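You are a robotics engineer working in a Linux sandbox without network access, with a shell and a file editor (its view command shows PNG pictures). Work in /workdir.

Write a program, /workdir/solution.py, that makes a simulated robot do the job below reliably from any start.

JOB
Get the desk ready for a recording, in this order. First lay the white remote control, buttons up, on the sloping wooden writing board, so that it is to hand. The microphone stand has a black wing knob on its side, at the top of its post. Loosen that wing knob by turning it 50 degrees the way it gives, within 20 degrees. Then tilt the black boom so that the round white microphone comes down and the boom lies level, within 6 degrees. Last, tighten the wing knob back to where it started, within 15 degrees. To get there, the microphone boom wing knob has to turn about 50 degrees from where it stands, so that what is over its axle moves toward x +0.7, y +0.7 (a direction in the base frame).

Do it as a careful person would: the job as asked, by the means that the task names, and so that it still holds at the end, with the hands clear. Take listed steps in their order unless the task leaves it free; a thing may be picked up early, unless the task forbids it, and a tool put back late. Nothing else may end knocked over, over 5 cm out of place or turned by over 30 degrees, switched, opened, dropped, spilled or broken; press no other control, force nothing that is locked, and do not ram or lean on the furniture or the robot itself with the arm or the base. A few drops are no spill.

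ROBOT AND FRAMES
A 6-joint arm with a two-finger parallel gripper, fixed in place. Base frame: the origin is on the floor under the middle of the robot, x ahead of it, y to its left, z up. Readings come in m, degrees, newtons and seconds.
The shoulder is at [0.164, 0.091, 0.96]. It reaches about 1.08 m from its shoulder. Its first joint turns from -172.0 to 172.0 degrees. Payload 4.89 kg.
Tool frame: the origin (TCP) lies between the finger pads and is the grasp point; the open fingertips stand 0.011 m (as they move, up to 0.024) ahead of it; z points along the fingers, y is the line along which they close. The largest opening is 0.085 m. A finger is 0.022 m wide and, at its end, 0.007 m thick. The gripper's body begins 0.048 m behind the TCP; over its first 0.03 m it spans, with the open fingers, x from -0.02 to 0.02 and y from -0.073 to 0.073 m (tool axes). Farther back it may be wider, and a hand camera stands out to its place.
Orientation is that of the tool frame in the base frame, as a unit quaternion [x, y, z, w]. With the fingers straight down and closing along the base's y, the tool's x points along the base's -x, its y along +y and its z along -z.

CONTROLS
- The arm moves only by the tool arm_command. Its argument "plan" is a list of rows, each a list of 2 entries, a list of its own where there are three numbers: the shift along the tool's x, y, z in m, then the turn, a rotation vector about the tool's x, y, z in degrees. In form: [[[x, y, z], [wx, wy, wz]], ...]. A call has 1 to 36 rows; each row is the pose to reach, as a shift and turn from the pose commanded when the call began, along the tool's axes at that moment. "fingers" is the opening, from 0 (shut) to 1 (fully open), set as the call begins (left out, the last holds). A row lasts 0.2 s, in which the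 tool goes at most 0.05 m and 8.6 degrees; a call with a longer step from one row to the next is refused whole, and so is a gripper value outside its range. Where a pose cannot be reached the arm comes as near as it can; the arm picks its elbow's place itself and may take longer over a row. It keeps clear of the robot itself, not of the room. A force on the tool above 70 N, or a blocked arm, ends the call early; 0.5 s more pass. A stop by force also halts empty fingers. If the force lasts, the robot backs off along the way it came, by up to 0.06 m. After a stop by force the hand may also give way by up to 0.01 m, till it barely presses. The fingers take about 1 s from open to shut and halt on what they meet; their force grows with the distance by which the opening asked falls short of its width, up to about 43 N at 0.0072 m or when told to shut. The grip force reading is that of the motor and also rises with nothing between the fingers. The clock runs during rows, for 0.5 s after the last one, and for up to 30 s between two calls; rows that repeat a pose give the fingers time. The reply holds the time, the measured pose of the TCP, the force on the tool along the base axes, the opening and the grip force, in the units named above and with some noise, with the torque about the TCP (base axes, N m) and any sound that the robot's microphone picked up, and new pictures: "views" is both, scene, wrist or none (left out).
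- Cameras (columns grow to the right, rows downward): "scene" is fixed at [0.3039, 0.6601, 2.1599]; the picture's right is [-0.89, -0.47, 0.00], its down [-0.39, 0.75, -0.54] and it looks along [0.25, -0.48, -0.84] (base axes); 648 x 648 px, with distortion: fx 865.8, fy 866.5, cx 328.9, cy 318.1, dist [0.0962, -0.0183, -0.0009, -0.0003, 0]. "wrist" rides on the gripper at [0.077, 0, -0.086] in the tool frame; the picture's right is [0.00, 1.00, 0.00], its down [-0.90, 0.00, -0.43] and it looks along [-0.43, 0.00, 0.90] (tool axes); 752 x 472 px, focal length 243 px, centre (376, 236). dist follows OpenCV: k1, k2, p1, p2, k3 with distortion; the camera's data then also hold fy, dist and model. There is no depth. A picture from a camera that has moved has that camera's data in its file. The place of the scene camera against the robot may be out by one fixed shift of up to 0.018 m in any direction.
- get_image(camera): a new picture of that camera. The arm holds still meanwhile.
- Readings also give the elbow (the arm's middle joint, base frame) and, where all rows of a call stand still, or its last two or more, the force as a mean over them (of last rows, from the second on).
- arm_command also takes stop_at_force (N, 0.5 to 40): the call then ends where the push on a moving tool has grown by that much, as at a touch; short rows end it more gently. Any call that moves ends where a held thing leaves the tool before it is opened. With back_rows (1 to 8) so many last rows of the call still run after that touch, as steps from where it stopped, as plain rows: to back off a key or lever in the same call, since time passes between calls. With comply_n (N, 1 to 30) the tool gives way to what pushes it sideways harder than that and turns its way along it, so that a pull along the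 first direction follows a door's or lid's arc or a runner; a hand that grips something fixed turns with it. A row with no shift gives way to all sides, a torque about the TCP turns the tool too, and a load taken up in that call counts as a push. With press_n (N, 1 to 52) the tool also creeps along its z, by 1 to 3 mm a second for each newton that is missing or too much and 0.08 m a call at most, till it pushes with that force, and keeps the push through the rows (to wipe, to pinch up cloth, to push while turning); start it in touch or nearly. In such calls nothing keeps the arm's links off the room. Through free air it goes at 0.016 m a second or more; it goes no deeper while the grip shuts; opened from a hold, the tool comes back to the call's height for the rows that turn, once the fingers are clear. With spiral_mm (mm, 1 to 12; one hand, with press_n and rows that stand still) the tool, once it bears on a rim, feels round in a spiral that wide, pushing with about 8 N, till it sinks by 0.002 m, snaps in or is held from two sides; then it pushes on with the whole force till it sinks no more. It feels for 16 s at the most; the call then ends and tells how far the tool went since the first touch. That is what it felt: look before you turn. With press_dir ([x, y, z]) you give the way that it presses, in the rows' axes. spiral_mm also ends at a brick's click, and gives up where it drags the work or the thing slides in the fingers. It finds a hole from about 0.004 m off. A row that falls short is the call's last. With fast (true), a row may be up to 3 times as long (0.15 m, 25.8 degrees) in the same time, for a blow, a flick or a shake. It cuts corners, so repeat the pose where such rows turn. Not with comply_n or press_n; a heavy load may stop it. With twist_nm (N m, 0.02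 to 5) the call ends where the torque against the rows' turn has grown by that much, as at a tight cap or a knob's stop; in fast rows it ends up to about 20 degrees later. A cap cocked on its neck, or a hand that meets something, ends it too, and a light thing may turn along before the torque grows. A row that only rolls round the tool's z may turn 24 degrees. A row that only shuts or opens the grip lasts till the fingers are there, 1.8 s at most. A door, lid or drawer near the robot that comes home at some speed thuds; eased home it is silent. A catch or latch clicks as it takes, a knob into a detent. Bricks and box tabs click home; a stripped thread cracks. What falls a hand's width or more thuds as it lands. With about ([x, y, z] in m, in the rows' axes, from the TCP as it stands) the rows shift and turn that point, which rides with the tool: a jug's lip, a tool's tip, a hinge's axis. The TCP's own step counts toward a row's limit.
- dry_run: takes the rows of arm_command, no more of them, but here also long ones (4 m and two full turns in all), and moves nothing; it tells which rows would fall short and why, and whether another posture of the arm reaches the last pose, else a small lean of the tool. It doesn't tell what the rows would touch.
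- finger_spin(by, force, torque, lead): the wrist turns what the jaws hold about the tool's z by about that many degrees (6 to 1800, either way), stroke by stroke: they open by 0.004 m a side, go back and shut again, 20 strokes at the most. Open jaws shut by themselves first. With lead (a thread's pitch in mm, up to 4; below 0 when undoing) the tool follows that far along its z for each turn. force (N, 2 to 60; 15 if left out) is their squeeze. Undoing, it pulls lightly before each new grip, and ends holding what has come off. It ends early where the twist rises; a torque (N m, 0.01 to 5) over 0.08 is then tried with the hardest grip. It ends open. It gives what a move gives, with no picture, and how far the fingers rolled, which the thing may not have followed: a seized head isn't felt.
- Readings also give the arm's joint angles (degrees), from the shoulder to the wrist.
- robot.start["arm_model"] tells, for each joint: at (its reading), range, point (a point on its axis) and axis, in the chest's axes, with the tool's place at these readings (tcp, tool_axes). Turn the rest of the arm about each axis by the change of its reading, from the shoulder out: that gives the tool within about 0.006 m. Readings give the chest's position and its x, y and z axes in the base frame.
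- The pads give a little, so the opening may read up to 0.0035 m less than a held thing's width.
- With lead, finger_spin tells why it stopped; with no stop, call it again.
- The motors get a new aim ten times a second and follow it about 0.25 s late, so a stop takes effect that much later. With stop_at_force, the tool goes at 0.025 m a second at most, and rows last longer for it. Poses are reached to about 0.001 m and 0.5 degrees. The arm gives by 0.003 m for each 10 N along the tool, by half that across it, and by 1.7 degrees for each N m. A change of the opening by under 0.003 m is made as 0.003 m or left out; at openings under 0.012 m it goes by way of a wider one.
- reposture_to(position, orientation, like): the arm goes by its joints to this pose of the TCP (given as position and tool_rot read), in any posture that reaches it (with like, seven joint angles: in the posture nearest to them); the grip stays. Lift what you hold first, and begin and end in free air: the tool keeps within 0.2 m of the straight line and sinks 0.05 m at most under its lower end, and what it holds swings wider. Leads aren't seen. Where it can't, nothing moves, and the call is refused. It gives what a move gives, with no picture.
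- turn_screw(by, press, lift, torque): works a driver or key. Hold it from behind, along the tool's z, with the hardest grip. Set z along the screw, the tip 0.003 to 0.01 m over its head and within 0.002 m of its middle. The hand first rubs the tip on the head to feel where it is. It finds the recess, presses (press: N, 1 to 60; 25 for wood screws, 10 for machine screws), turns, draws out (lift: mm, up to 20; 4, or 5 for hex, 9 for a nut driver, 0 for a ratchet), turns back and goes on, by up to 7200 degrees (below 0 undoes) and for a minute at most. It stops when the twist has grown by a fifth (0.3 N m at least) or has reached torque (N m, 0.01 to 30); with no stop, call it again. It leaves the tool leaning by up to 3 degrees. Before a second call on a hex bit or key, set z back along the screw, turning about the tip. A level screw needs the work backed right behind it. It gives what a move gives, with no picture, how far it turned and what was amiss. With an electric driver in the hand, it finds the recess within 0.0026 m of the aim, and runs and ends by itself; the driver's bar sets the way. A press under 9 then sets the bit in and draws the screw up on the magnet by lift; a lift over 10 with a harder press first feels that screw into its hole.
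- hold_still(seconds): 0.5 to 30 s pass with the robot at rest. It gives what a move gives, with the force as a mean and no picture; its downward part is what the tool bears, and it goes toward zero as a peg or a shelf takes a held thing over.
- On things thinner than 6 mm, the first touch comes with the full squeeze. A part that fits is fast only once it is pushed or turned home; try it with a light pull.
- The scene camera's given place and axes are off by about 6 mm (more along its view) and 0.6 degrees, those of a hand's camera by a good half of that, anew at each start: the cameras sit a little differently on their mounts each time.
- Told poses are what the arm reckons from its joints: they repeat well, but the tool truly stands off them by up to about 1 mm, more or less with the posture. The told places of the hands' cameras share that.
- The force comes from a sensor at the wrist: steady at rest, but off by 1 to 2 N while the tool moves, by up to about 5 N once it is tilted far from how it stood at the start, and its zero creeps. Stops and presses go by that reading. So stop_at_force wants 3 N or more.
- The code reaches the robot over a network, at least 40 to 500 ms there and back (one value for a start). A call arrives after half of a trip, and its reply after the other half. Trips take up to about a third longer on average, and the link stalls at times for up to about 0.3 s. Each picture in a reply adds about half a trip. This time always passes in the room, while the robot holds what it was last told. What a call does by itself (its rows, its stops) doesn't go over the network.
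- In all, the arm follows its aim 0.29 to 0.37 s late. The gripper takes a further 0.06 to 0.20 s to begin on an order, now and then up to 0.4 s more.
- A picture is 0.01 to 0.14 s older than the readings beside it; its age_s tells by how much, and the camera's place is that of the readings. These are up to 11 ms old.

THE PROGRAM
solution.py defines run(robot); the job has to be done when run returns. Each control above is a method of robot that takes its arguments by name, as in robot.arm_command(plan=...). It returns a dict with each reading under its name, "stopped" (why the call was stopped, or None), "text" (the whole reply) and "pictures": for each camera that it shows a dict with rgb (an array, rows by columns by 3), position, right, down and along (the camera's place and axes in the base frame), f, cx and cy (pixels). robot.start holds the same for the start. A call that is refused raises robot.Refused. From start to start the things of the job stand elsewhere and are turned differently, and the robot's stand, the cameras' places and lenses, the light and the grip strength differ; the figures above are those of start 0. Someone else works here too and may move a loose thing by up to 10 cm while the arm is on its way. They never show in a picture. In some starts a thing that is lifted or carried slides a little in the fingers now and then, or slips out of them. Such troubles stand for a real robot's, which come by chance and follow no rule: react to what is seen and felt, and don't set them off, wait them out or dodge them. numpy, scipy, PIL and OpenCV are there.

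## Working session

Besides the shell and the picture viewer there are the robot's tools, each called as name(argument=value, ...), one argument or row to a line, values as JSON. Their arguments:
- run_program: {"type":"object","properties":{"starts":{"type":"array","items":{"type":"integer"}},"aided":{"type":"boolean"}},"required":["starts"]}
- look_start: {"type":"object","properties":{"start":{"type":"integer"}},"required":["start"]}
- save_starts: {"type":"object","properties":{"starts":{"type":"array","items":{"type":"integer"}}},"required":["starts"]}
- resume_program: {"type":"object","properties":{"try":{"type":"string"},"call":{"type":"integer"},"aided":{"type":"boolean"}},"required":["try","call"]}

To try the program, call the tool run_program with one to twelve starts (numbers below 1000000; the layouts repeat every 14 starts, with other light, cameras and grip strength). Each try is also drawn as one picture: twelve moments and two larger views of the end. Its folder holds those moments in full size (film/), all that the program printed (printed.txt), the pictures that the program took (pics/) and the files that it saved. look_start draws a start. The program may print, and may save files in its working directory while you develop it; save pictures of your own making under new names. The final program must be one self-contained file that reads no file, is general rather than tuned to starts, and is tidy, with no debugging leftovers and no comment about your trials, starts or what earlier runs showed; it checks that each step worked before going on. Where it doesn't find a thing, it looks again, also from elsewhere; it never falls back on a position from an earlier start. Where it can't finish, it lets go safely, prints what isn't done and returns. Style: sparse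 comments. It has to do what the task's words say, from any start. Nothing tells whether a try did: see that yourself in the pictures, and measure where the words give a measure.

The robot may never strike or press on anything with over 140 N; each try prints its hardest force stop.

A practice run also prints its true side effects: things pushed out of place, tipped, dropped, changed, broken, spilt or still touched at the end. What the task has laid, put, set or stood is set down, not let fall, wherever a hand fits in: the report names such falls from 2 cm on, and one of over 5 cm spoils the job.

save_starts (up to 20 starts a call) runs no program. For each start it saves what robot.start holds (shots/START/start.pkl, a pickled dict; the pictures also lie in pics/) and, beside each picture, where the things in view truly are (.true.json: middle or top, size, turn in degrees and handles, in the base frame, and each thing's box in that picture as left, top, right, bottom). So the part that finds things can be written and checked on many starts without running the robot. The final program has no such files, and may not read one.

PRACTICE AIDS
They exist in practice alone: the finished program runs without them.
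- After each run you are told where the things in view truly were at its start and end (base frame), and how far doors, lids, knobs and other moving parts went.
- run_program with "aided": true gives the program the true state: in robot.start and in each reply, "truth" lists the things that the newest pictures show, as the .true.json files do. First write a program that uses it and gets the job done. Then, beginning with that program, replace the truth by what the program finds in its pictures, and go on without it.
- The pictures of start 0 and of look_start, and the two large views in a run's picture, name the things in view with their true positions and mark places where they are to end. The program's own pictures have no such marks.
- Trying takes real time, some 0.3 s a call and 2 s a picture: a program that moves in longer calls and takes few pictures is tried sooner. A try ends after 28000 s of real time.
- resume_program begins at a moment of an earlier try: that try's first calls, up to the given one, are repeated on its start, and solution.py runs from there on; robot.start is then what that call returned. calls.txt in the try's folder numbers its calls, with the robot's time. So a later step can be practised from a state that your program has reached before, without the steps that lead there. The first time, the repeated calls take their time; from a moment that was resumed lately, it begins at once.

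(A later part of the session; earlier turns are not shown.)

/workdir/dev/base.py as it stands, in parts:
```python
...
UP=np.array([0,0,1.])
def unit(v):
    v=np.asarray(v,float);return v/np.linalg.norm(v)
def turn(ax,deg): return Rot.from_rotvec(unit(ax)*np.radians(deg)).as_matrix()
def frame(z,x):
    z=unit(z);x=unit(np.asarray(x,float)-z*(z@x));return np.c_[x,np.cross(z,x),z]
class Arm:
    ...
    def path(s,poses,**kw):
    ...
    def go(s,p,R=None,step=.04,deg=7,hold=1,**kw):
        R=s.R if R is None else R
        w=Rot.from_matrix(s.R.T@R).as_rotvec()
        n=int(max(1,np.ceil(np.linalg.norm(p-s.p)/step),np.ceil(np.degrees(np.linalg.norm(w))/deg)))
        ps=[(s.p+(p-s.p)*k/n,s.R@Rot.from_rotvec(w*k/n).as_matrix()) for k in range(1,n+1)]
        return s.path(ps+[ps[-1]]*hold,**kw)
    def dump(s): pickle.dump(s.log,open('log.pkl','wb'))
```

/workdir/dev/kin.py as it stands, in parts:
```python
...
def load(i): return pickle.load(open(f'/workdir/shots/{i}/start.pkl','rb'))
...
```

View /workdir/m0.png

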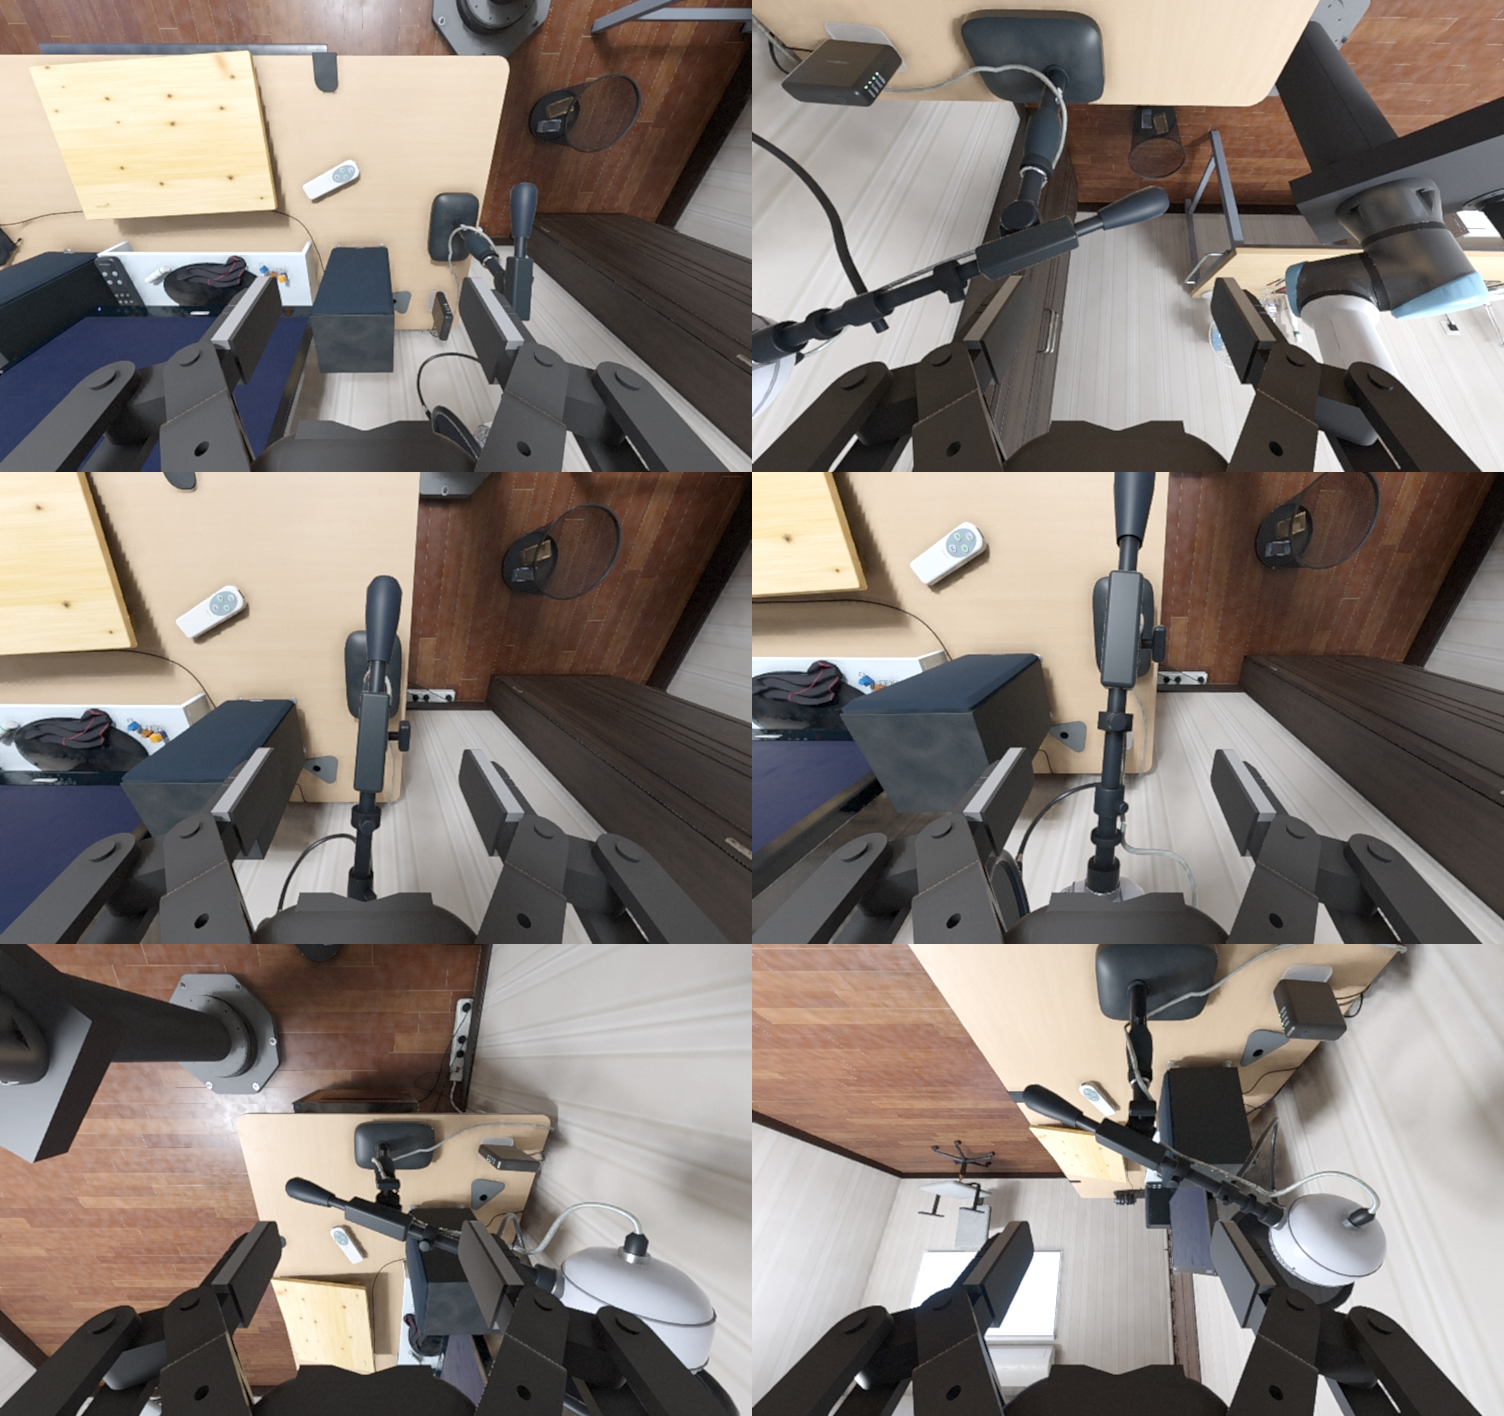

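View /workdir/m1.png

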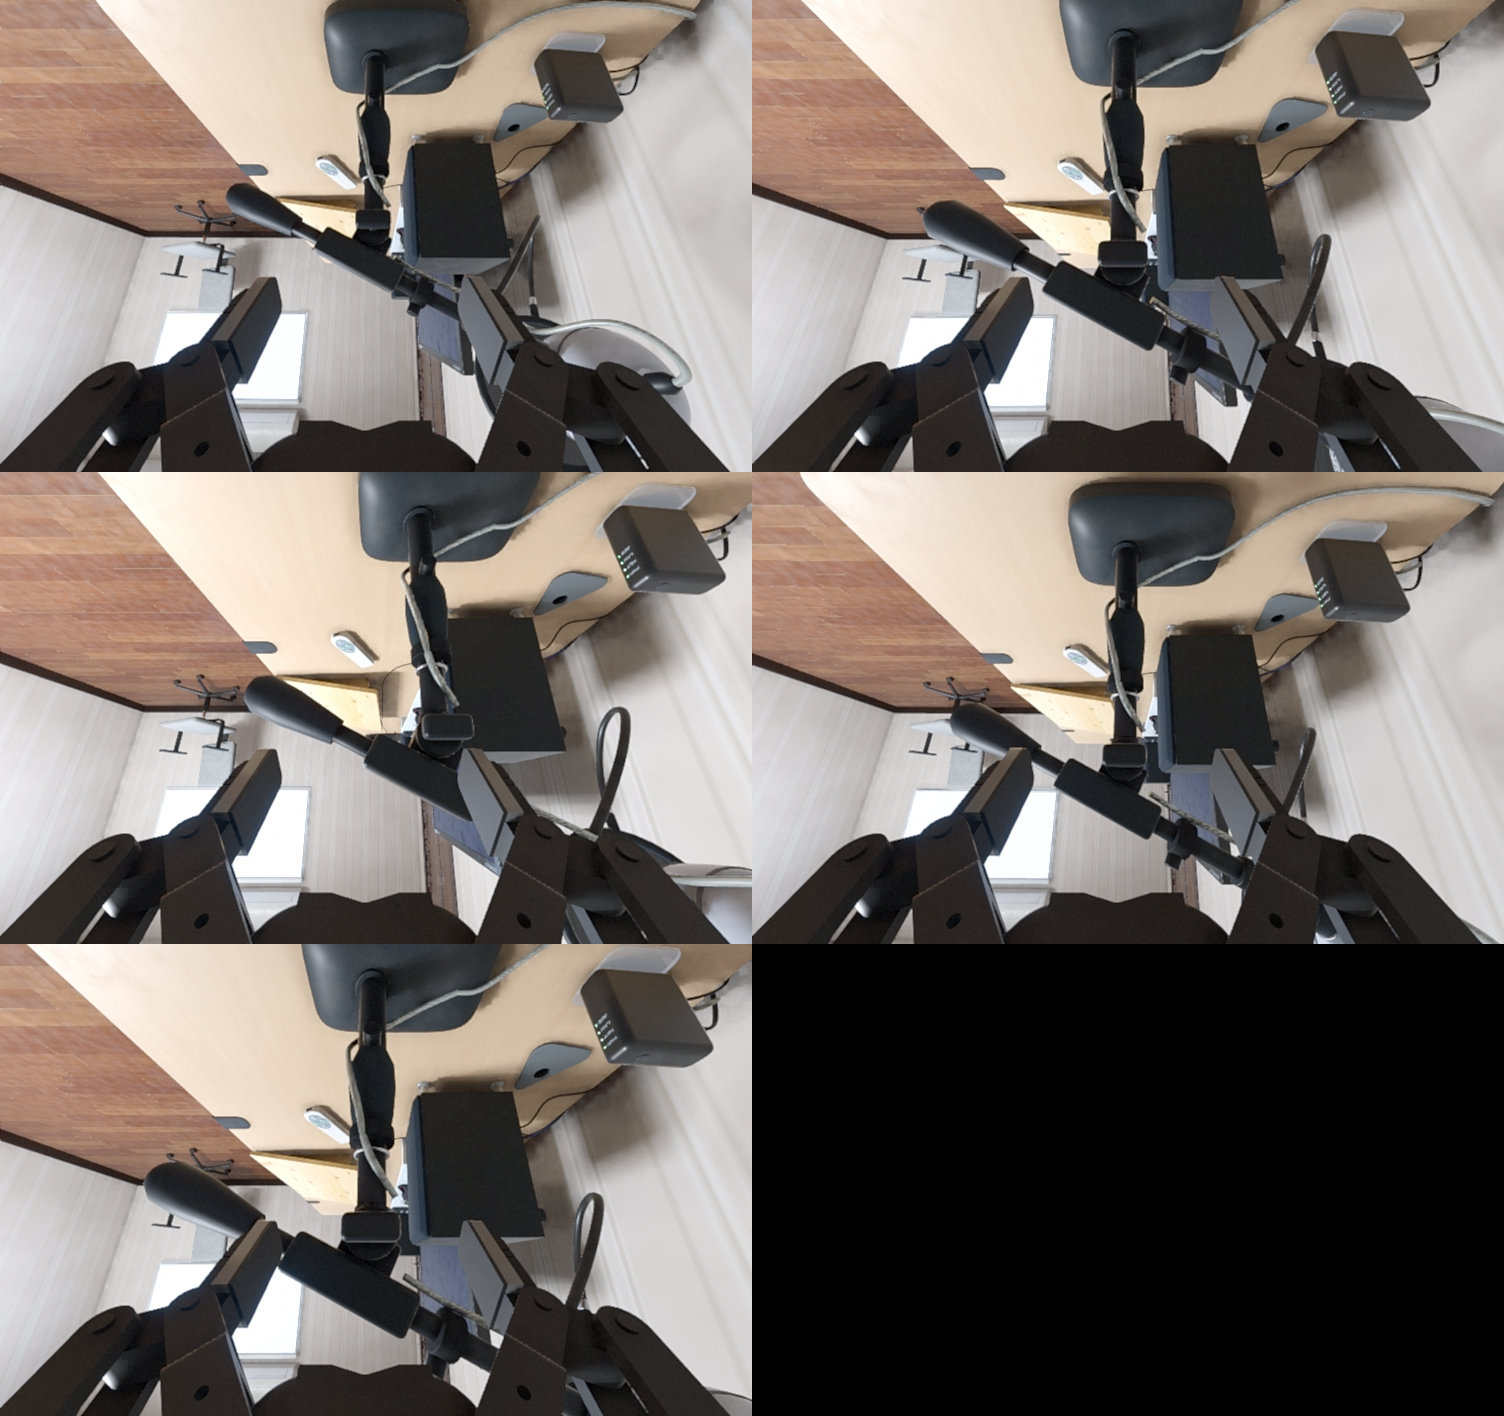

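```bash
cd /workdir; cat > dev/rect.py <<'E'
import json,numpy as np,cv2,sys
def cam(f):
    c=json.load(open(f+'.json'));c={k:(np.array(v) if isinstance(v,list) else v) for k,v in c.items()};c['rgb']=cv2.imread(f+'.png')[...,::-1].copy();return c
def proj(c,P):
    d=P-c['position'];z=d@c['along'];x=d@c['right']/z;y=d@c['down']/z
    if 'dist' in c:
        k1,k2,p1,p2,k3=c['dist'];r=x*x+y*y;g=1+k1*r+k2*r*r+k3*r**3
        x,y=x*g+2*p1*x*y+p2*(r+2*x*x),y*g+p1*(r+2*y*y)+2*p2*x*y
    return np.stack([c['f']*x+c['cx'],c.get('fy',c['f'])*y+c['cy']],-1)
def rect(c,o,ex,ey,xr,yr,s,g=.6,grid=.01):
    xs=np.arange(xr[0],xr[1],s);ys=np.arange(yr[1],yr[0],-s)
    X,Y=np.meshgrid(xs,ys);P=o+X[...,None]*ex+Y[...,None]*ey
    uv=proj(c,P).astype(np.float32)
    im=cv2.remap(c['rgb'],uv[...,0],uv[...,1],cv2.INTER_CUBIC)
    im=(255*(im/255.)**g).astype(np.uint8);ov=im.copy()
    for x in np.arange(np.ceil(xr[0]/grid),xr[1]/grid):
        u=int(round((x*grid-xr[0])/s));cv2.line(ov,(u,0),(u,len(ys)),(255,255,0) if x%5==0 else (0,255,255),1)
        if x%2==0:cv2.putText(im,'%d'%round(x*grid*1000),(u+1,10),0,.35,(255,0,0));cv2.putText(ov,'%d'%round(x*grid*1000),(u+1,10),0,.35,(255,0,0))
    for y in np.arange(np.ceil(yr[0]/grid),yr[1]/grid):
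        v=int(round((yr[1]-y*grid)/s));cv2.line(ov,(0,v),(len(xs),v),(255,255,0) if y%5==0 else (0,255,255),1)
        if y%2==0:cv2.putText(im,'%d'%round(y*grid*1000),(0,v-1),0,.35,(255,0,0));cv2.putText(ov,'%d'%round(y*grid*1000),(0,v-1),0,.35,(255,0,0))
    return cv2.addWeighted(im,.72,ov,.28,0)
def save(f,im):cv2.imwrite(f,im[...,::-1])
a=np.array([-1,1,0])/2**.5;b=np.array([1,1,0])/2**.5;UP=np.array([0,0,1.])
E
cat > dev/t2.py <<'E'
from rect import *
piv=np.array([.6557,.2999,.979]);D='/workdir/runs/002_start1/pics/'
u=b*np.cos(np.radians(25))+UP*np.sin(np.radians(25));n=np.cross(u,a)
o=[rect(cam(D+'011_wrist'),piv,u,n,(-.18,.28),(-.05,.09),.0003),
rect(cam(D+'012_wrist'),piv,u,n,(-.18,.28),(-.05,.09),.0003),
rect(cam(D+'007_wrist'),piv+n*.025,u,a,(-.18,.28),(-.04,.06),.0003),
rect(cam(D+'005_wrist'),piv+n*.025,u,a,(-.18,.28),(-.04,.06),.0003)]
save('/workdir/m0.png',np.vstack(o))
o=[rect(cam(D+'016_wrist'),piv+a*.035,b,UP,(-.04,.04),(-.04,.04),.00016),rect(cam(D+'012_wrist'),piv+a*.035,b,UP,(-.04,.04),(-.04,.04),.00016),rect(cam(D+'007_wrist'),piv,b,a,(-.04,.04),(-.02,.06),.00016)]
save('/workdir/m1.png',np.hstack([i[:500,:500] for i in o]))
E
cd dev; python3 t2.py
```

```text
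(no output)
```

View /workdir/m0.png

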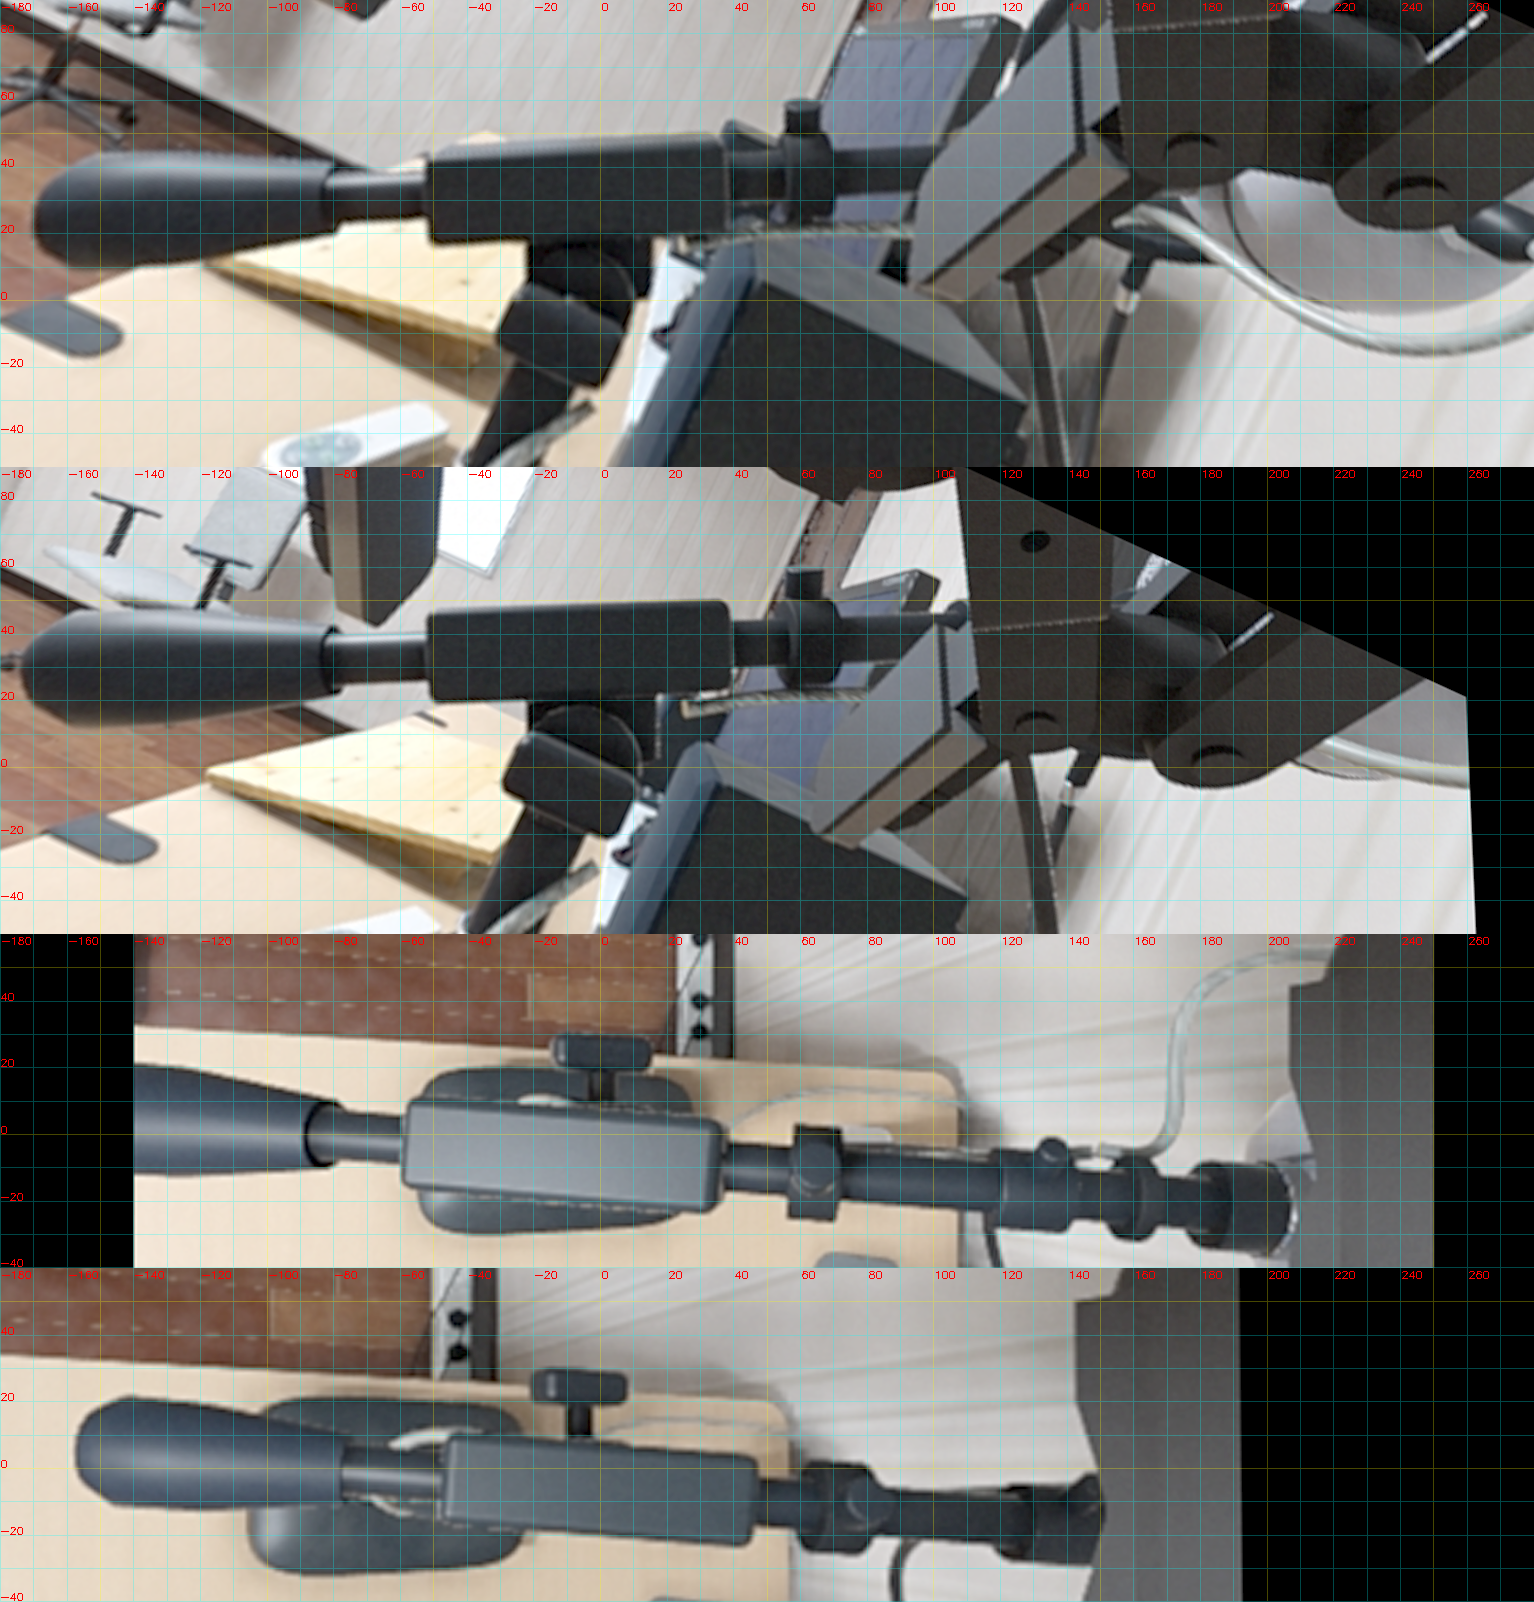

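View /workdir/m1.png

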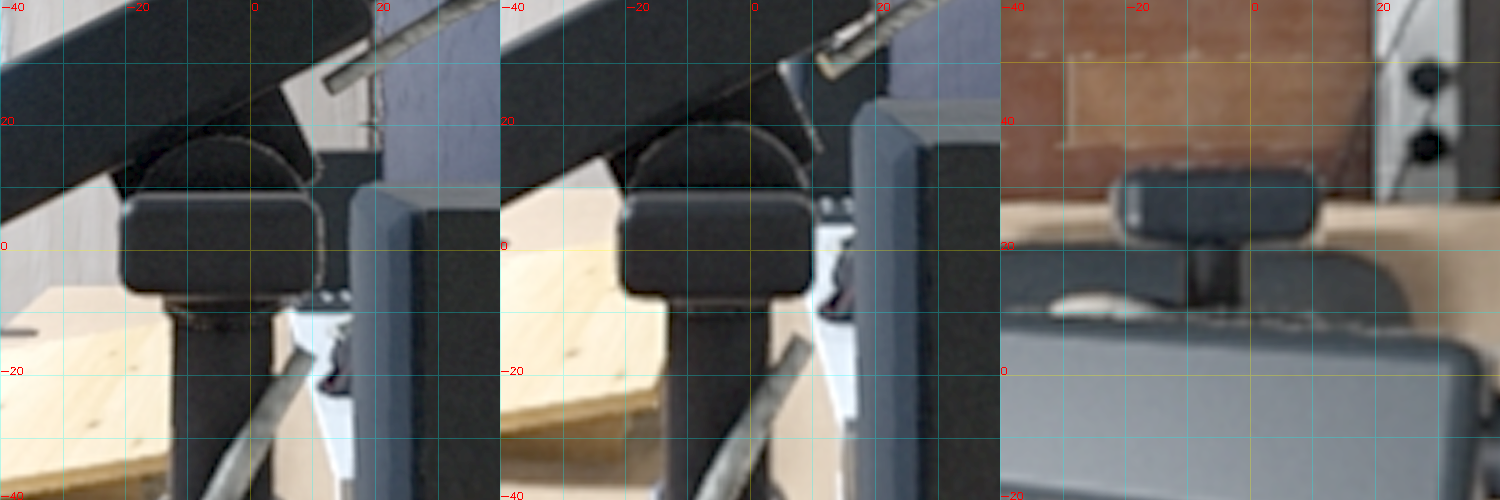

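```bash
cd /workdir; cat dev/base.py > solution.py; cat >> solution.py <<'E'
def run(robot):
    A=Arm(robot)
    T={t['name']:t for t in robot.start['truth']}
    piv=np.array(T['microphone boom']['pivot']);a=unit([-1,1,0]);b=unit([1,1,0])
    S=lambda x,y,z:piv+x*b+y*a+z*UP
    D=lambda x,y,z:x*b+y*a+z*UP
    def now():
        print('   ',[(t['name'][-10:],t.get('now'),t['pivot']) for t in A.rep.get('truth',[]) if 'boom' in t['name']])
    def arc(ax,deg,step=5,**kw):
        n=int(np.ceil(abs(deg)/step));ps=[]
        for k in range(1,n+1):
            Q=turn(ax,deg*k/n);ps.append((piv+Q@(A.p-piv),Q@A.R))
        A.path(ps+[ps[-1]]*2,**kw);now()
    def grip(w,**kw): A.go(A.p,hold=2,fingers=w/.085,**kw);now()
    try:
        R0=frame(D(0,-1,-.84),a);K=S(0,.03,0)
        A.go(S(-.12,0,.22),frame(-UP,a-b))
        A.go(S(-.03,.13,.16),R0,fingers=.6)
        A.go(K-R0[:,2]*.06,R0,views='wrist')
        A.go(K-R0[:,2]*.013,R0,views='both',stop_at_force=5)
        grip(0,views='both')
        for k in range(5):arc(a,10,views='wrist' if k<4 else 'both')
        grip(.05,views='wrist')
        A.go(A.p-A.R[:,2]*.07,views='wrist');now()
        A.go(S(-.05,.12,.12),R0,views='wrist');now()
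        u=turn(-a,25)@b;n=turn(-a,25)@UP
        H=piv-.125*u+.028*n+.007*a;R1=frame(-n,-b)
        A.go(H+n*.12,R1,fingers=.8,views='wrist')
        A.go(H+n*.006,R1,views='both',stop_at_force=5)
        grip(0,views='both')
        for k in range(5):arc(a,5,step=2.5,views='wrist')
        arc(a,2,step=1,views='both')
        grip(.07,views='wrist')
        A.go(A.p+UP*.1,views='wrist');now()
        A.go(S(-.05,.12,.12),R0,fingers=.6,views='wrist');now()
        R2=turn(a,50)@R0
        A.go(K-R2[:,2]*.07,R2,views='wrist')
        A.go(K-R2[:,2]*.013,R2,views='both',stop_at_force=5)
        grip(0,views='both')
        for k in range(5):arc(a,-10,views='wrist')
        arc(a,-3,views='both')
        grip(.05,views='wrist')
        A.go(A.p-A.R[:,2]*.1,views='wrist');now()
    finally: A.dump()
E
```

```text
(no output)
```

run_program(
  starts=[7],
  aided=true,
)

```text
start 7: the program ran to its end; ended at 85 s after 36 calls; force stops 0; side effects: none; picture: runs/003_start7/film.png
truly, at the start (base frame, m): white remote control middle [0.695, -0.016, 0.715], turned 72.0 degrees; wooden writing slope middle [0.909, -0.353, 0.741], turned -38.0 degrees; microphone boom wing knob middle [0.529, 0.285, 0.979], turned to 0.0 degrees (shut 0.0, open 90.0); microphone boom middle [0.568, 0.271, 1.013], turned to 25.0 degrees (shut 0.0, open 35.0); microphone boom swivel middle [0.549, 0.265, 0.977], turned to -0.0 degrees (shut 0.0, open 60.0)
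truly, at the end (base frame, m): white remote control middle [0.695, -0.016, 0.715], turned 72.0 degrees; wooden writing slope middle [0.909, -0.353, 0.741], turned -38.0 degrees; microphone boom wing knob middle [0.528, 0.284, 0.979], turned to 0.0 degrees (shut 0.0, open 90.0); microphone boom middle [0.576, 0.28, 1.003], turned to -0.0 degrees (shut 0.0, open 35.0); microphone boom swivel middle [0.549, 0.264, 0.977], turned to 0.6 degrees (shut 0.0, open 60.0); microphone lead loop middle [0.659, 0.424, 0.995]; microphone back plug middle [0.685, 0.456, 1.007], turned -44.0 degrees; microphone middle [0.728, 0.423, 1.02], turned to -0.4 degrees (shut 0.0, open 30.0); pop filter middle [0.77, 0.379, 1.032], turned to 0.0 degrees (shut 0.0, open 45.0); microphone stand middle [0.571, 0.279, 0.834], turned -45.0 degrees; router power button middle [0.734, 0.432, 0.819], slid to -0.0 (shut 0.0, open 0.002); speaker power knob middle [0.85, 0.299, 0.932], turned to 0.0 degrees (shut 0.0, open 90.0); left speaker grille middle [0.768, 0.147, 0.849], turned -44.0 degrees; router middle [0.749, 0.445, 0.763], turned -49.0 degrees; left speaker middle [0.828, 0.21, 0.836], turned -44.0 degrees
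truly, parts that move: microphone boom wing knob turns from 0 (shut) to 90 (open) degrees: 0 at the start, 0 to 49.8 on the way, 0 at the end; microphone boom turns from 0 (shut) to 35 (open) degrees: 25 at the start, -0 to 25 on the way, -0 at the end; microphone boom swivel turns from 0 (shut) to 60 (open) degrees: -0 at the start, -0.1 to 0.7 on the way, 0.6 at the end; pop filter turns from 0 (shut) to 45 (open) degrees: 0 at the start, 0 to 0 on the way, 0 at the end; microphone turns from 0 (shut) to 30 (open) degrees: -0 at the start, -0.4 to -0 on the way, -0.4 at the end; router power button slides from 0 (shut) to 2 (open) mm: -0 at the start, -0 to -0 on the way, -0 at the end; speaker power knob turns from 0 (shut) to 90 (open) degrees: 0 at the start, 0 to 0 on the way, 0 at the end; white remote's on button slides from 0 (shut) to 1 (open) mm: -0 at the start, -0 to -0 on the way, -0 at the end
 3.2] T [0.22, 0.07, -0.09] w 0.0508 0.0 [39.1, 31.9, 0.0, 83.1, 69.4, 144.1, 84.0] 
t69.4 [0.5249, 0.2977, 0.9849] F [-0.6, 2.4, 3.5] T [0.29, 0.07, 0.07] w 0.0319 34.4 [39.0, 31.7, 0.0, 83.2, 69.8, 143.9, 83.7] 
    [(' wing knob', 49.7, [0.549, 0.264, 0.979]), ('phone boom', -0.0, [0.549, 0.264, 0.979]), ('oom swivel', 0.7, [0.549, 0.264, 0.961])]
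t71.3 [0.5238, 0.297, 0.986] F [-0.4, 1.6, 3.4] T [0.14, 0.16, -0.02] w 0.0319 34.5 [38.8, 27.4, 0.0, 89.1, 82.3, 143.1, 82.1] 
    [(' wing knob', 40.0, [0.549, 0.264, 0.979]), ('phone boom', -0.0, [0.549, 0.264, 0.979]), ('oom swivel', 0.7, [0.549, 0.264, 0.961])]
t73.1 [0.5231, 0.2962, 0.9868] F [-0.1, 1.4, 7.4] T [0.06, 0.27, -0.2] w 0.0319 35.2 [38.6, 23.4, 0.0, 95.2, 95.4, 142.3, 80.8] 
    [(' wing knob', 30.0, [0.549, 0.264, 0.979]), ('phone boom', -0.0, [0.549, 0.264, 0.979]), ('oom swivel', 0.6, [0.549, 0.264, 0.961])]
t74.9 [0.5221, 0.2954, 0.9876] F [-0.4, 0.4, 6.2] T [0.06, 0.3, -0.06] w 0.0319 34.3 [38.3, 19.9, 0.0, 101.3, 108.9, 141.4, 79.8] 
    [(' wing knob', 19.8, [0.549, 0.264, 0.979]), ('phone boom', -0.0, [0.549, 0.264, 0.979]), ('oom swivel', 0.6, [0.549, 0.264, 0.961])]
t76.8 [0.5213, 0.2941, 0.988] F [-0.7, 3.0, 6.6] T [0.09, 0.26, -0.17] w 0.0319 34.7 [38.0, 17.1, 0.0, 107.2, 122.6, 140.2, 79.0] 
    [(' wing knob', 9.7, [0.549, 0.264, 0.979]), ('phone boom', -0.0, [0.549, 0.264, 0.979]), ('oom swivel', 0.6, [0.549, 0.264, 0.961])]
t78.6 [0.5201, 0.2931, 0.9881] F [-3.3, 2.6, 5.7] T [0.16, 0.21, -0.33] w 0.0319 34.5 [37.6, 15.1, 0.0, 112.6, 136.1, 138.9, 78.4] 
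    [(' wing knob', 0.0, [0.549, 0.264, 0.979]), ('phone boom', -0.0, [0.549, 0.264, 0.979]), ('oom swivel', 0.6, [0.549, 0.264, 0.961])]
t80.2 [0.5198, 0.2927, 0.9876] F [-0.2, 4.0, 5.1] T [-0.51, 0.54, 0.07] w 0.0323 35.0 [37.5, 14.8, 0.0, 113.8, 139.2, 138.7, 78.0] 
    [(' wing knob', -0.0, [0.549, 0.264, 0.979]), ('phone boom', -0.0, [0.549, 0.264, 0.979]), ('oom swivel', 0.6, [0.549, 0.264, 0.961])]
t83.2 [0.5198, 0.2927, 0.9876] F [0.1, 0.2, 2.7] T [0.17, 0.2, -0.05] w 0.0496 0.1 [37.5, 14.8, 0.0, 113.8, 139.2, 138.7, 78.0] 
    [(' wing knob', 0.0, [0.549, 0.264, 0.979]), ('phone boom', -0.0, [0.549, 0.264, 0.979]), ('oom swivel', 0.6, [0.549, 0.264, 0.961])]
t85.0 [0.4634, 0.3436, 1.0517] F [1.0, 0.8, 2.8] T [0.12, 0.3, -0.2] w 0.0496 0.1 [45.9, 9.7, 0.0, 106.7, 118.1, 139.8, 91.3] 
    [(' wing knob', 0.0, [0.549, 0.264, 0.979]), ('phone boom', -0.0, [0.549, 0.264, 0.979]), ('oom swivel', 0.6, [0.549, 0.264, 0.961])]
```

```bash
cd /workdir; cut -c1-150 runs/003_start7/printed.txt | sed -e 's/\[0.549, 0.26., 0.9..\]//g' | head -48
```

```text
t0.0 [0.45, -0.0724, 1.2303] F [0.0, 0.0, 0.0] T [0.0, 0.0, 0.0] w 0.0853 0.2 [-30.3, -14.4, 0.0, 89.5, 75.1, 90.0, -30.3] 
t2.4 [0.4642, 0.1803, 1.1987] F [-0.2, -0.5, 0.9] T [0.08, -0.04, 0.01] w 0.0853 0.0 [6.4, -8.8, 0.0, 89.9, 81.1, 90.0, 6.4] 
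t5.5 [0.4366, 0.3353, 1.1393] F [0.1, 0.3, 3.0] T [0.19, 0.18, -0.08] w 0.0512 0.0 [47.5, 3.6, 0.0, 98.8, 99.5, 140.0, 94.0] 
t7.4 [0.4949, 0.3184, 1.0172] F [0.4, 1.0, 2.4] T [0.07, 0.2, -0.14] w 0.0512 0.1 [41.7, 12.8, 0.0, 109.2, 125.7, 139.8, 85.1] 
t10.5 [0.5209, 0.2935, 0.9878] F [0.2, 0.8, 2.0] T [0.04, 0.2, -0.12] w 0.0512 0.0 [37.7, 15.4, 0.0, 112.4, 136.1, 139.4, 79.0] 
t12.9 [0.5209, 0.2933, 0.9879] F [0.2, 1.5, 2.6] T [0.14, 0.27, -0.17] w 0.0319 34.8 [37.7, 15.4, 0.0, 112.6, 136.5, 139.4, 78.6] 
    [(' wing knob', 0.0, ), ('phone boom', 25.0, ), ('oom swivel', 0.1, )]
t14.8 [0.5217, 0.2943, 0.988] F [0.6, 1.6, 2.8] T [0.15, 0.13, -0.13] w 0.0319 34.8 [38.1, 17.2, 0.0, 107.4, 123.3, 140.6, 79.1] 
    [(' wing knob', 9.5, ), ('phone boom', 25.0, ), ('oom swivel', 0.1, )]
t16.6 [0.5228, 0.2953, 0.9874] F [1.9, 2.1, 3.1] T [0.23, 0.24, -0.11] w 0.0319 34.6 [38.4, 20.0, 0.0, 101.6, 109.6, 141.8, 79.9] 
    [(' wing knob', 19.7, ), ('phone boom', 25.0, ), ('oom swivel', 0.1, )]
t18.5 [0.5238, 0.2964, 0.9868] F [-3.5, 0.7, 2.6] T [0.29, 0.12, -0.01] w 0.0319 35.1 [38.7, 23.4, 0.0, 95.5, 96.2, 142.7, 80.9] 
    [(' wing knob', 29.7, ), ('phone boom', 25.0, ), ('oom swivel', 0.0, )]
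t20.3 [0.5244, 0.2974, 0.9859] F [-2.0, 1.9, 3.1] T [0.25, 0.16, -0.12] w 0.0319 35.1 [38.9, 27.3, 0.0, 89.4, 83.0, 143.4, 82.2] 
    [(' wing knob', 39.7, ), ('phone boom', 24.9, ), ('oom swivel', -0.0, )]
t22.1 [0.5253, 0.298, 0.985] F [-4.1, 1.6, 3.7] T [0.33, 0.02, -0.26] w 0.0319 34.4 [39.1, 31.7, 0.0, 83.4, 70.2, 144.2, 83.6] 
    [(' wing knob', 49.7, ), ('phone boom', 24.9, ), ('oom swivel', -0.1, )]
t24.2 [0.5253, 0.298, 0.985] F [0.2, 2.6, 3.4] T [0.2, 0.09, -0.14] w 0.0504 0.2 [39.1, 31.7, 0.0, 83.4, 70.2, 144.3, 83.6] 
    [(' wing knob', 49.8, ), ('phone boom', 24.9, ), ('oom swivel', -0.1, )]
t25.9 [0.5127, 0.3604, 1.0136] F [-0.3, 3.1, 2.8] T [0.14, 0.03, -0.1] w 0.0504 0.1 [43.8, 36.2, 0.0, 70.7, 57.8, 140.8, 88.9] 
    [(' wing knob', 49.8, ), ('phone boom', 24.9, ), ('oom swivel', -0.1, )]
t28.7 [0.4283, 0.3145, 1.0989] F [-0.1, 0.5, 1.9] T [0.09, 0.12, -0.09] w 0.0504 0.1 [46.5, 2.0, 0.0, 106.8, 107.2, 139.7, 91.9] 
    [(' wing knob', 49.8, ), ('phone boom', 24.9, ), ('oom swivel', -0.1, )]
t32.7 [0.4192, 0.1459, 1.0609] F [0.5, -0.7, -0.2] T [0.13, 0.11, 0.05] w 0.0685 0.0 [-12.5, -31.1, 0.0, 131.2, 114.4, 69.2, -54.7] 
t38.5 [0.4543, 0.1789, 0.9572] F [0.2, -1.2, 0.0] T [0.17, 0.06, 0.07] w 0.0685 0.0 [-4.9, -14.5, 0.0, 139.4, 141.9, 71.3, -46.8] 
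t40.8 [0.4541, 0.1789, 0.9573] F [0.4, -0.5, -0.2] T [0.04, -0.05, -0.17] w 0.0323 34.4 [-4.9, -14.5, 0.0, 139.4, 141.8, 71.2, -47.0] 
    [(' wing knob', 49.8, ), ('phone boom', 24.9, ), ('oom swivel', 0.6, )]
t42.8 [0.4533, 0.1784, 0.9686] F [1.6, -0.7, -11.4] T [0.14, 0.01, -0.07] w 0.0323 35.1 [-2.4, -14.5, 0.0, 135.2, 134.9, 75.5, -45.4] 
    [(' wing knob', 49.8, [0.55, 0.265, 0.98]), ('phone boom', 20.0, [0.55, 0.265, 0.98]), ('oom swivel', 0.7, [0.55, 0.265, 0.962])]
t44.6 [0.4535, 0.178, 0.9802] F [2.5, -0.7, -11.8] T [0.06, -0.05, -0.29] w 0.0323 34.9 [0.1, -13.5, 0.0, 130.7, 128.2, 79.7, -43.8] 
    [(' wing knob', 49.8, [0.55, 0.265, 0.98]), ('phone boom', 15.2, [0.55, 0.265, 0.98]), ('oom swivel', 0.7, [0.55, 0.265, 0.962])]
t46.4 [0.4543, 0.1785, 0.9914] F [1.8, 0.0, -11.0] T [-0.09, -0.12, -0.24] w 0.0323 34.6 [2.4, -12.1, 0.0, 126.1, 121.9, 83.4, -42.2] 
    [(' wing knob', 49.8, [0.55, 0.265, 0.98]), ('phone boom', 10.4, [0.55, 0.265, 0.98]), ('oom swivel', 0.7, [0.55, 0.265, 0.962])]
t48.2 [0.4551, 0.1794, 1.0026] F [1.2, 0.4, -10.1] T [-0.26, -0.21, -0.25] w 0.0323 35.2 [4.7, -10.1, 0.0, 121.3, 115.4, 87.1, -40.3] 
    [(' wing knob', 49.8, [0.55, 0.265, 0.98]), ('phone boom', 5.3, [0.55, 0.265, 0.98]), ('oom swivel', 0.7, [0.55, 0.265, 0.962])]
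t50.0 [0.4569, 0.1811, 1.0132] F [2.2, 1.2, -11.3] T [-0.29, -0.3, -0.01] w 0.0323 35.4 [6.7, -7.8, 0.0, 116.7, 109.3, 90.1, -38.4] 
    [(' wing knob', 49.8, [0.55, 0.265, 0.98]), ('phone boom', 0.7, [0.55, 0.265, 0.98]), ('oom swivel', 0.7, [0.55, 0.265, 0.962])]
t51.9 [0.4583, 0.1826, 1.0159] F [2.8, 3.5, -13.5] T [-0.02, -0.3, 0.08] w 0.0323 34.8 [7.5, -6.7, 0.0, 114.8, 107.1, 91.2, -37.5] 
    [(' wing knob', 49.8, [0.551, 0.266, 0.981]), ('phone boom', -0.0, [0.551, 0.266, 0.981]), ('oom swivel', 0.7, [0.551, 0.266, 0.963])]
t54.6 [0.4576, 0.1827, 1.0159] F [-0.3, 0.4, 0.3] T [-0.08, -0.06, 0.01] w 0.0708 0.1 [7.6, -6.6, 0.0, 114.8, 107.0, 91.3, -37.5] 
    [(' wing knob', 49.8, ), ('phone boom', -0.0, ), ('oom swivel', 0.7, )]
t56.5 [0.4579, 0.1819, 1.1167] F [0.2, 0.5, -0.3] T [-0.09, 0.04, -0.03] w 0.0708 0.1 [7.5, -9.0, 0.0, 101.7, 91.2, 91.4, -37.5] 
    [(' wing knob', 49.8, ), ('phone boom', -0.0, ), ('oom swivel', 0.7, )]
t60.7 [0.4294, 0.315, 1.0995] F [0.3, 0.8, 2.4] T [0.09, 0.17, -0.15] w 0.0508 0.1 [46.5, 2.3, 0.0, 106.6, 106.9, 140.0, 92.3] 
    [(' wing knob', 49.8, ), ('phone boom', -0.0, ), ('oom swivel', 0.7, )]
t63.5 [0.5139, 0.3482, 1.008] F [-0.3, 2.3, 3.2] T [0.2, 0.05, -0.08] w 0.0508 0.1 [43.1, 35.0, 0.0, 73.6, 60.3, 141.6, 88.1] 
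t67.0 [0.5252, 0.2978, 0.9846] F [-0.1, 2.6, 3.2] T [0.22, 0.07, -0.09] w 0.0508 0.0 [39.1, 31.9, 0.0, 83.1, 69.4, 144.1, 84.0] 
t69.4 [0.5249, 0.2977, 0.9849] F [-0.6, 2.4, 3.5] T [0.29, 0.07, 0.07] w 0.0319 34.4 [39.0, 31.7, 0.0, 83.2, 69.8, 143.9, 83.7] 
```

View /workdir/runs/003_start7/film.png

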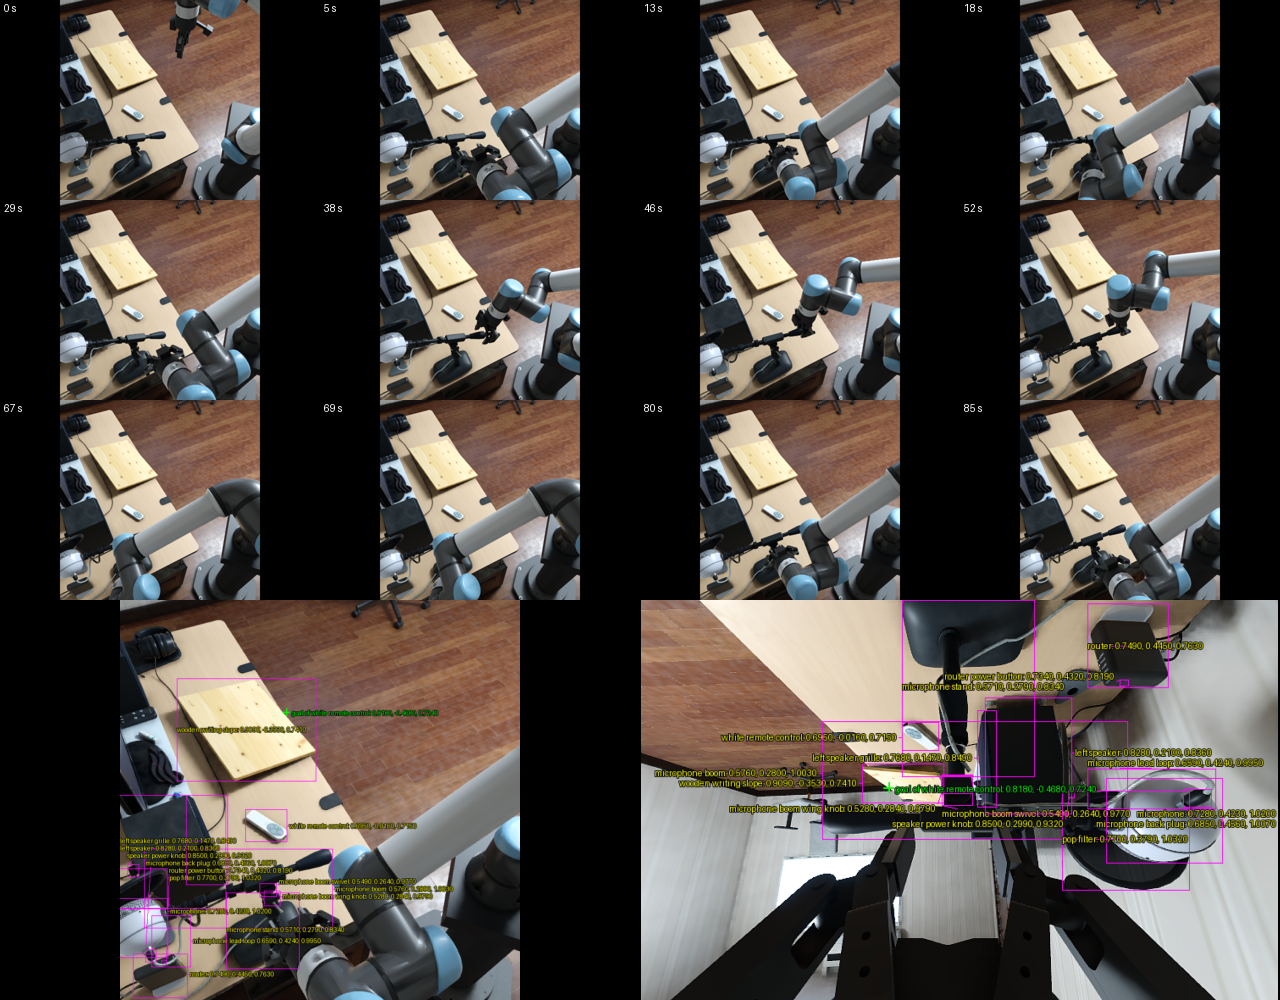

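```bash
cd /workdir; cat dev/base.py > solution.py; cat >> solution.py <<'E'
def hd(deg): return np.array([np.cos(np.radians(deg)),np.sin(np.radians(deg)),0])
def lean(h,deg):
    return frame(h*np.sin(np.radians(deg))-UP*np.cos(np.radians(deg)),-h)
def run(robot):
    A=Arm(robot)
    T={t['name']:t for t in robot.start['truth']}
    def upd():
        T.update({t['name']:t for t in A.rep.get('truth',[])})
    piv=np.array(T['microphone boom']['pivot']);a=unit([-1,1,0]);b=unit([1,1,0])
    S=lambda x,y,z:piv+x*b+y*a+z*UP
    D=lambda x,y,z:x*b+y*a+z*UP
    def now():
        print('   ',[(t['name'][-6:],t.get('now'),t['pivot']) for t in A.rep.get('truth',[]) if 'boom' in t['name']])
    def arc(ax,deg,step=5,**kw):
        n=int(np.ceil(abs(deg)/step));ps=[]
        for k in range(1,n+1):
            Q=turn(ax,deg*k/n);ps.append((piv+Q@(A.p-piv),Q@A.R))
        A.path(ps+[ps[-1]]*2,**kw);now()
    def grip(w,**kw): A.go(A.p,hold=2,fingers=w/.085,**kw)
    def see(tag,p,R,**kw):
        A.go(p,R,views='wrist',**kw);A.log[-1]['tag']=tag;upd()
    try:
        A.go(A.p*[1,1,0]+UP*1.28)
        see('V2',np.array([.53,.08,1.28]),lean(hd(20),15))
        see('V1',np.array([.58,-.25,1.28]),lean(hd(-10),15))
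        def rem():
            r=T['white remote control'];h=hd(r['yaw']+90);h=h if h[0]>0 else -h
            print('   remote',r['centre'],r['yaw'],r['tilt']);return np.array(r['centre']),h
        c,h=rem()
        see('H1',c+UP*.17+np.cross(UP,h)*-.06,lean(turn(UP,40)@h,5))
        c,h=rem()
        see('H2',c+UP*.10,lean(h,20))
        c,h=rem();Rg=lean(h,20)
        tip=c*[1,1,0]+UP*(.707+.003+.004);G=tip-Rg[:,2]*.023
        see('H3',G+UP*.025,Rg,fingers=.85)
        rem()
        A.go(G,Rg,stop_at_force=4)
        grip(0,views='wrist');rem()
        B=T['wooden writing slope'];ex=hd(B['yaw']);ey=turn(ex,9.3)@np.cross(UP,ex);nz=np.cross(ex,ey)
        top=np.array(B['centre'])*[1,1,0]+UP*.75
        P=top-ex*.11-ey*.07
        Q=np.c_[ex,ey,nz]@np.c_[h,np.cross(UP,h),UP].T
        Gp=P+Q@(G-(c*[1,1,0]+UP*.707));Rp=Q@Rg
        print(robot.dry_run(plan=[[(A.R.T@(Gp-A.p)).tolist(),np.degrees(Rot.from_matrix(A.R.T@Rp).as_rotvec()).tolist()],[(A.R.T@(Gp+ex*.15-A.p)).tolist(),np.degrees(Rot.from_matrix(A.R.T@Rp).as_rotvec()).tolist()]]))
        see('L',G+UP*.02,Rg);rem()
        A.go(Gp-ex*.21+UP*.015,Rp)
        see('C',Gp+UP*.015,Rp);upd();rem()
        A.go(Gp-UP*.01,Rp,stop_at_force=4,views='wrist');upd();rem()
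        grip(.07,views='wrist');upd();rem()
        see('P1',A.p+UP*.06-ex*.03,Rp,fingers=.82);rem()
        see('P2',A.p+UP*.12-ex*.1,lean(ex,25),fingers=1);rem()
        A.go(S(-.15,-.15,.22),frame(-UP,-b))
        R0=lean(-a,50);K=S(0,.03,0)
        views=[('T1',S(0,.03,.16),frame(-UP,-b)),('T2',S(-.08,.07,.10),lean(b,30)),('Y',S(-.09,.09,.04),lean(unit(D(.64,-.77,0)),55)),('X',K-R0[:,2]*.07,R0)]
        for v in views:see(*v)
        A.go(K-R0[:,2]*.05,R0,fingers=.6)
        A.go(K-R0[:,2]*.013,R0,stop_at_force=5)
        grip(0)
        arc(a,50)
        grip(.05)
        A.go(A.p-A.R[:,2]*.07)
        for v in views[::-1]:see(*v,fingers=1)
        now()
        u=turn(-a,25)@b;n=turn(-a,25)@UP
        H=piv+.092*u+.036*n-.008*a;R1=frame(-n,-b)
        see('G',H+n*.07,R1,fingers=.5)
        A.go(H+n*.012,R1,stop_at_force=5)
        grip(0,views='both');now()
        for k in range(2):arc(a,12.5,step=2.5,views='wrist')
        arc(a,1.5,step=1,views='both')
        grip(.04)
        A.go(A.p+UP*.08)
        for v in views:see(*v,fingers=1)
        now()
        R2=turn(a,50)@R0
        A.go(K-R2[:,2]*.06,R2,fingers=.6)
        A.go(K-R2[:,2]*.013,R2,stop_at_force=5)
        grip(0)
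        arc(a,-50)
        grip(.05)
        A.go(A.p-A.R[:,2]*.06)
        for v in views[::-1]:see(*v,fingers=1)
        now()
    finally: A.dump()
E
```

```text
(no output)
```

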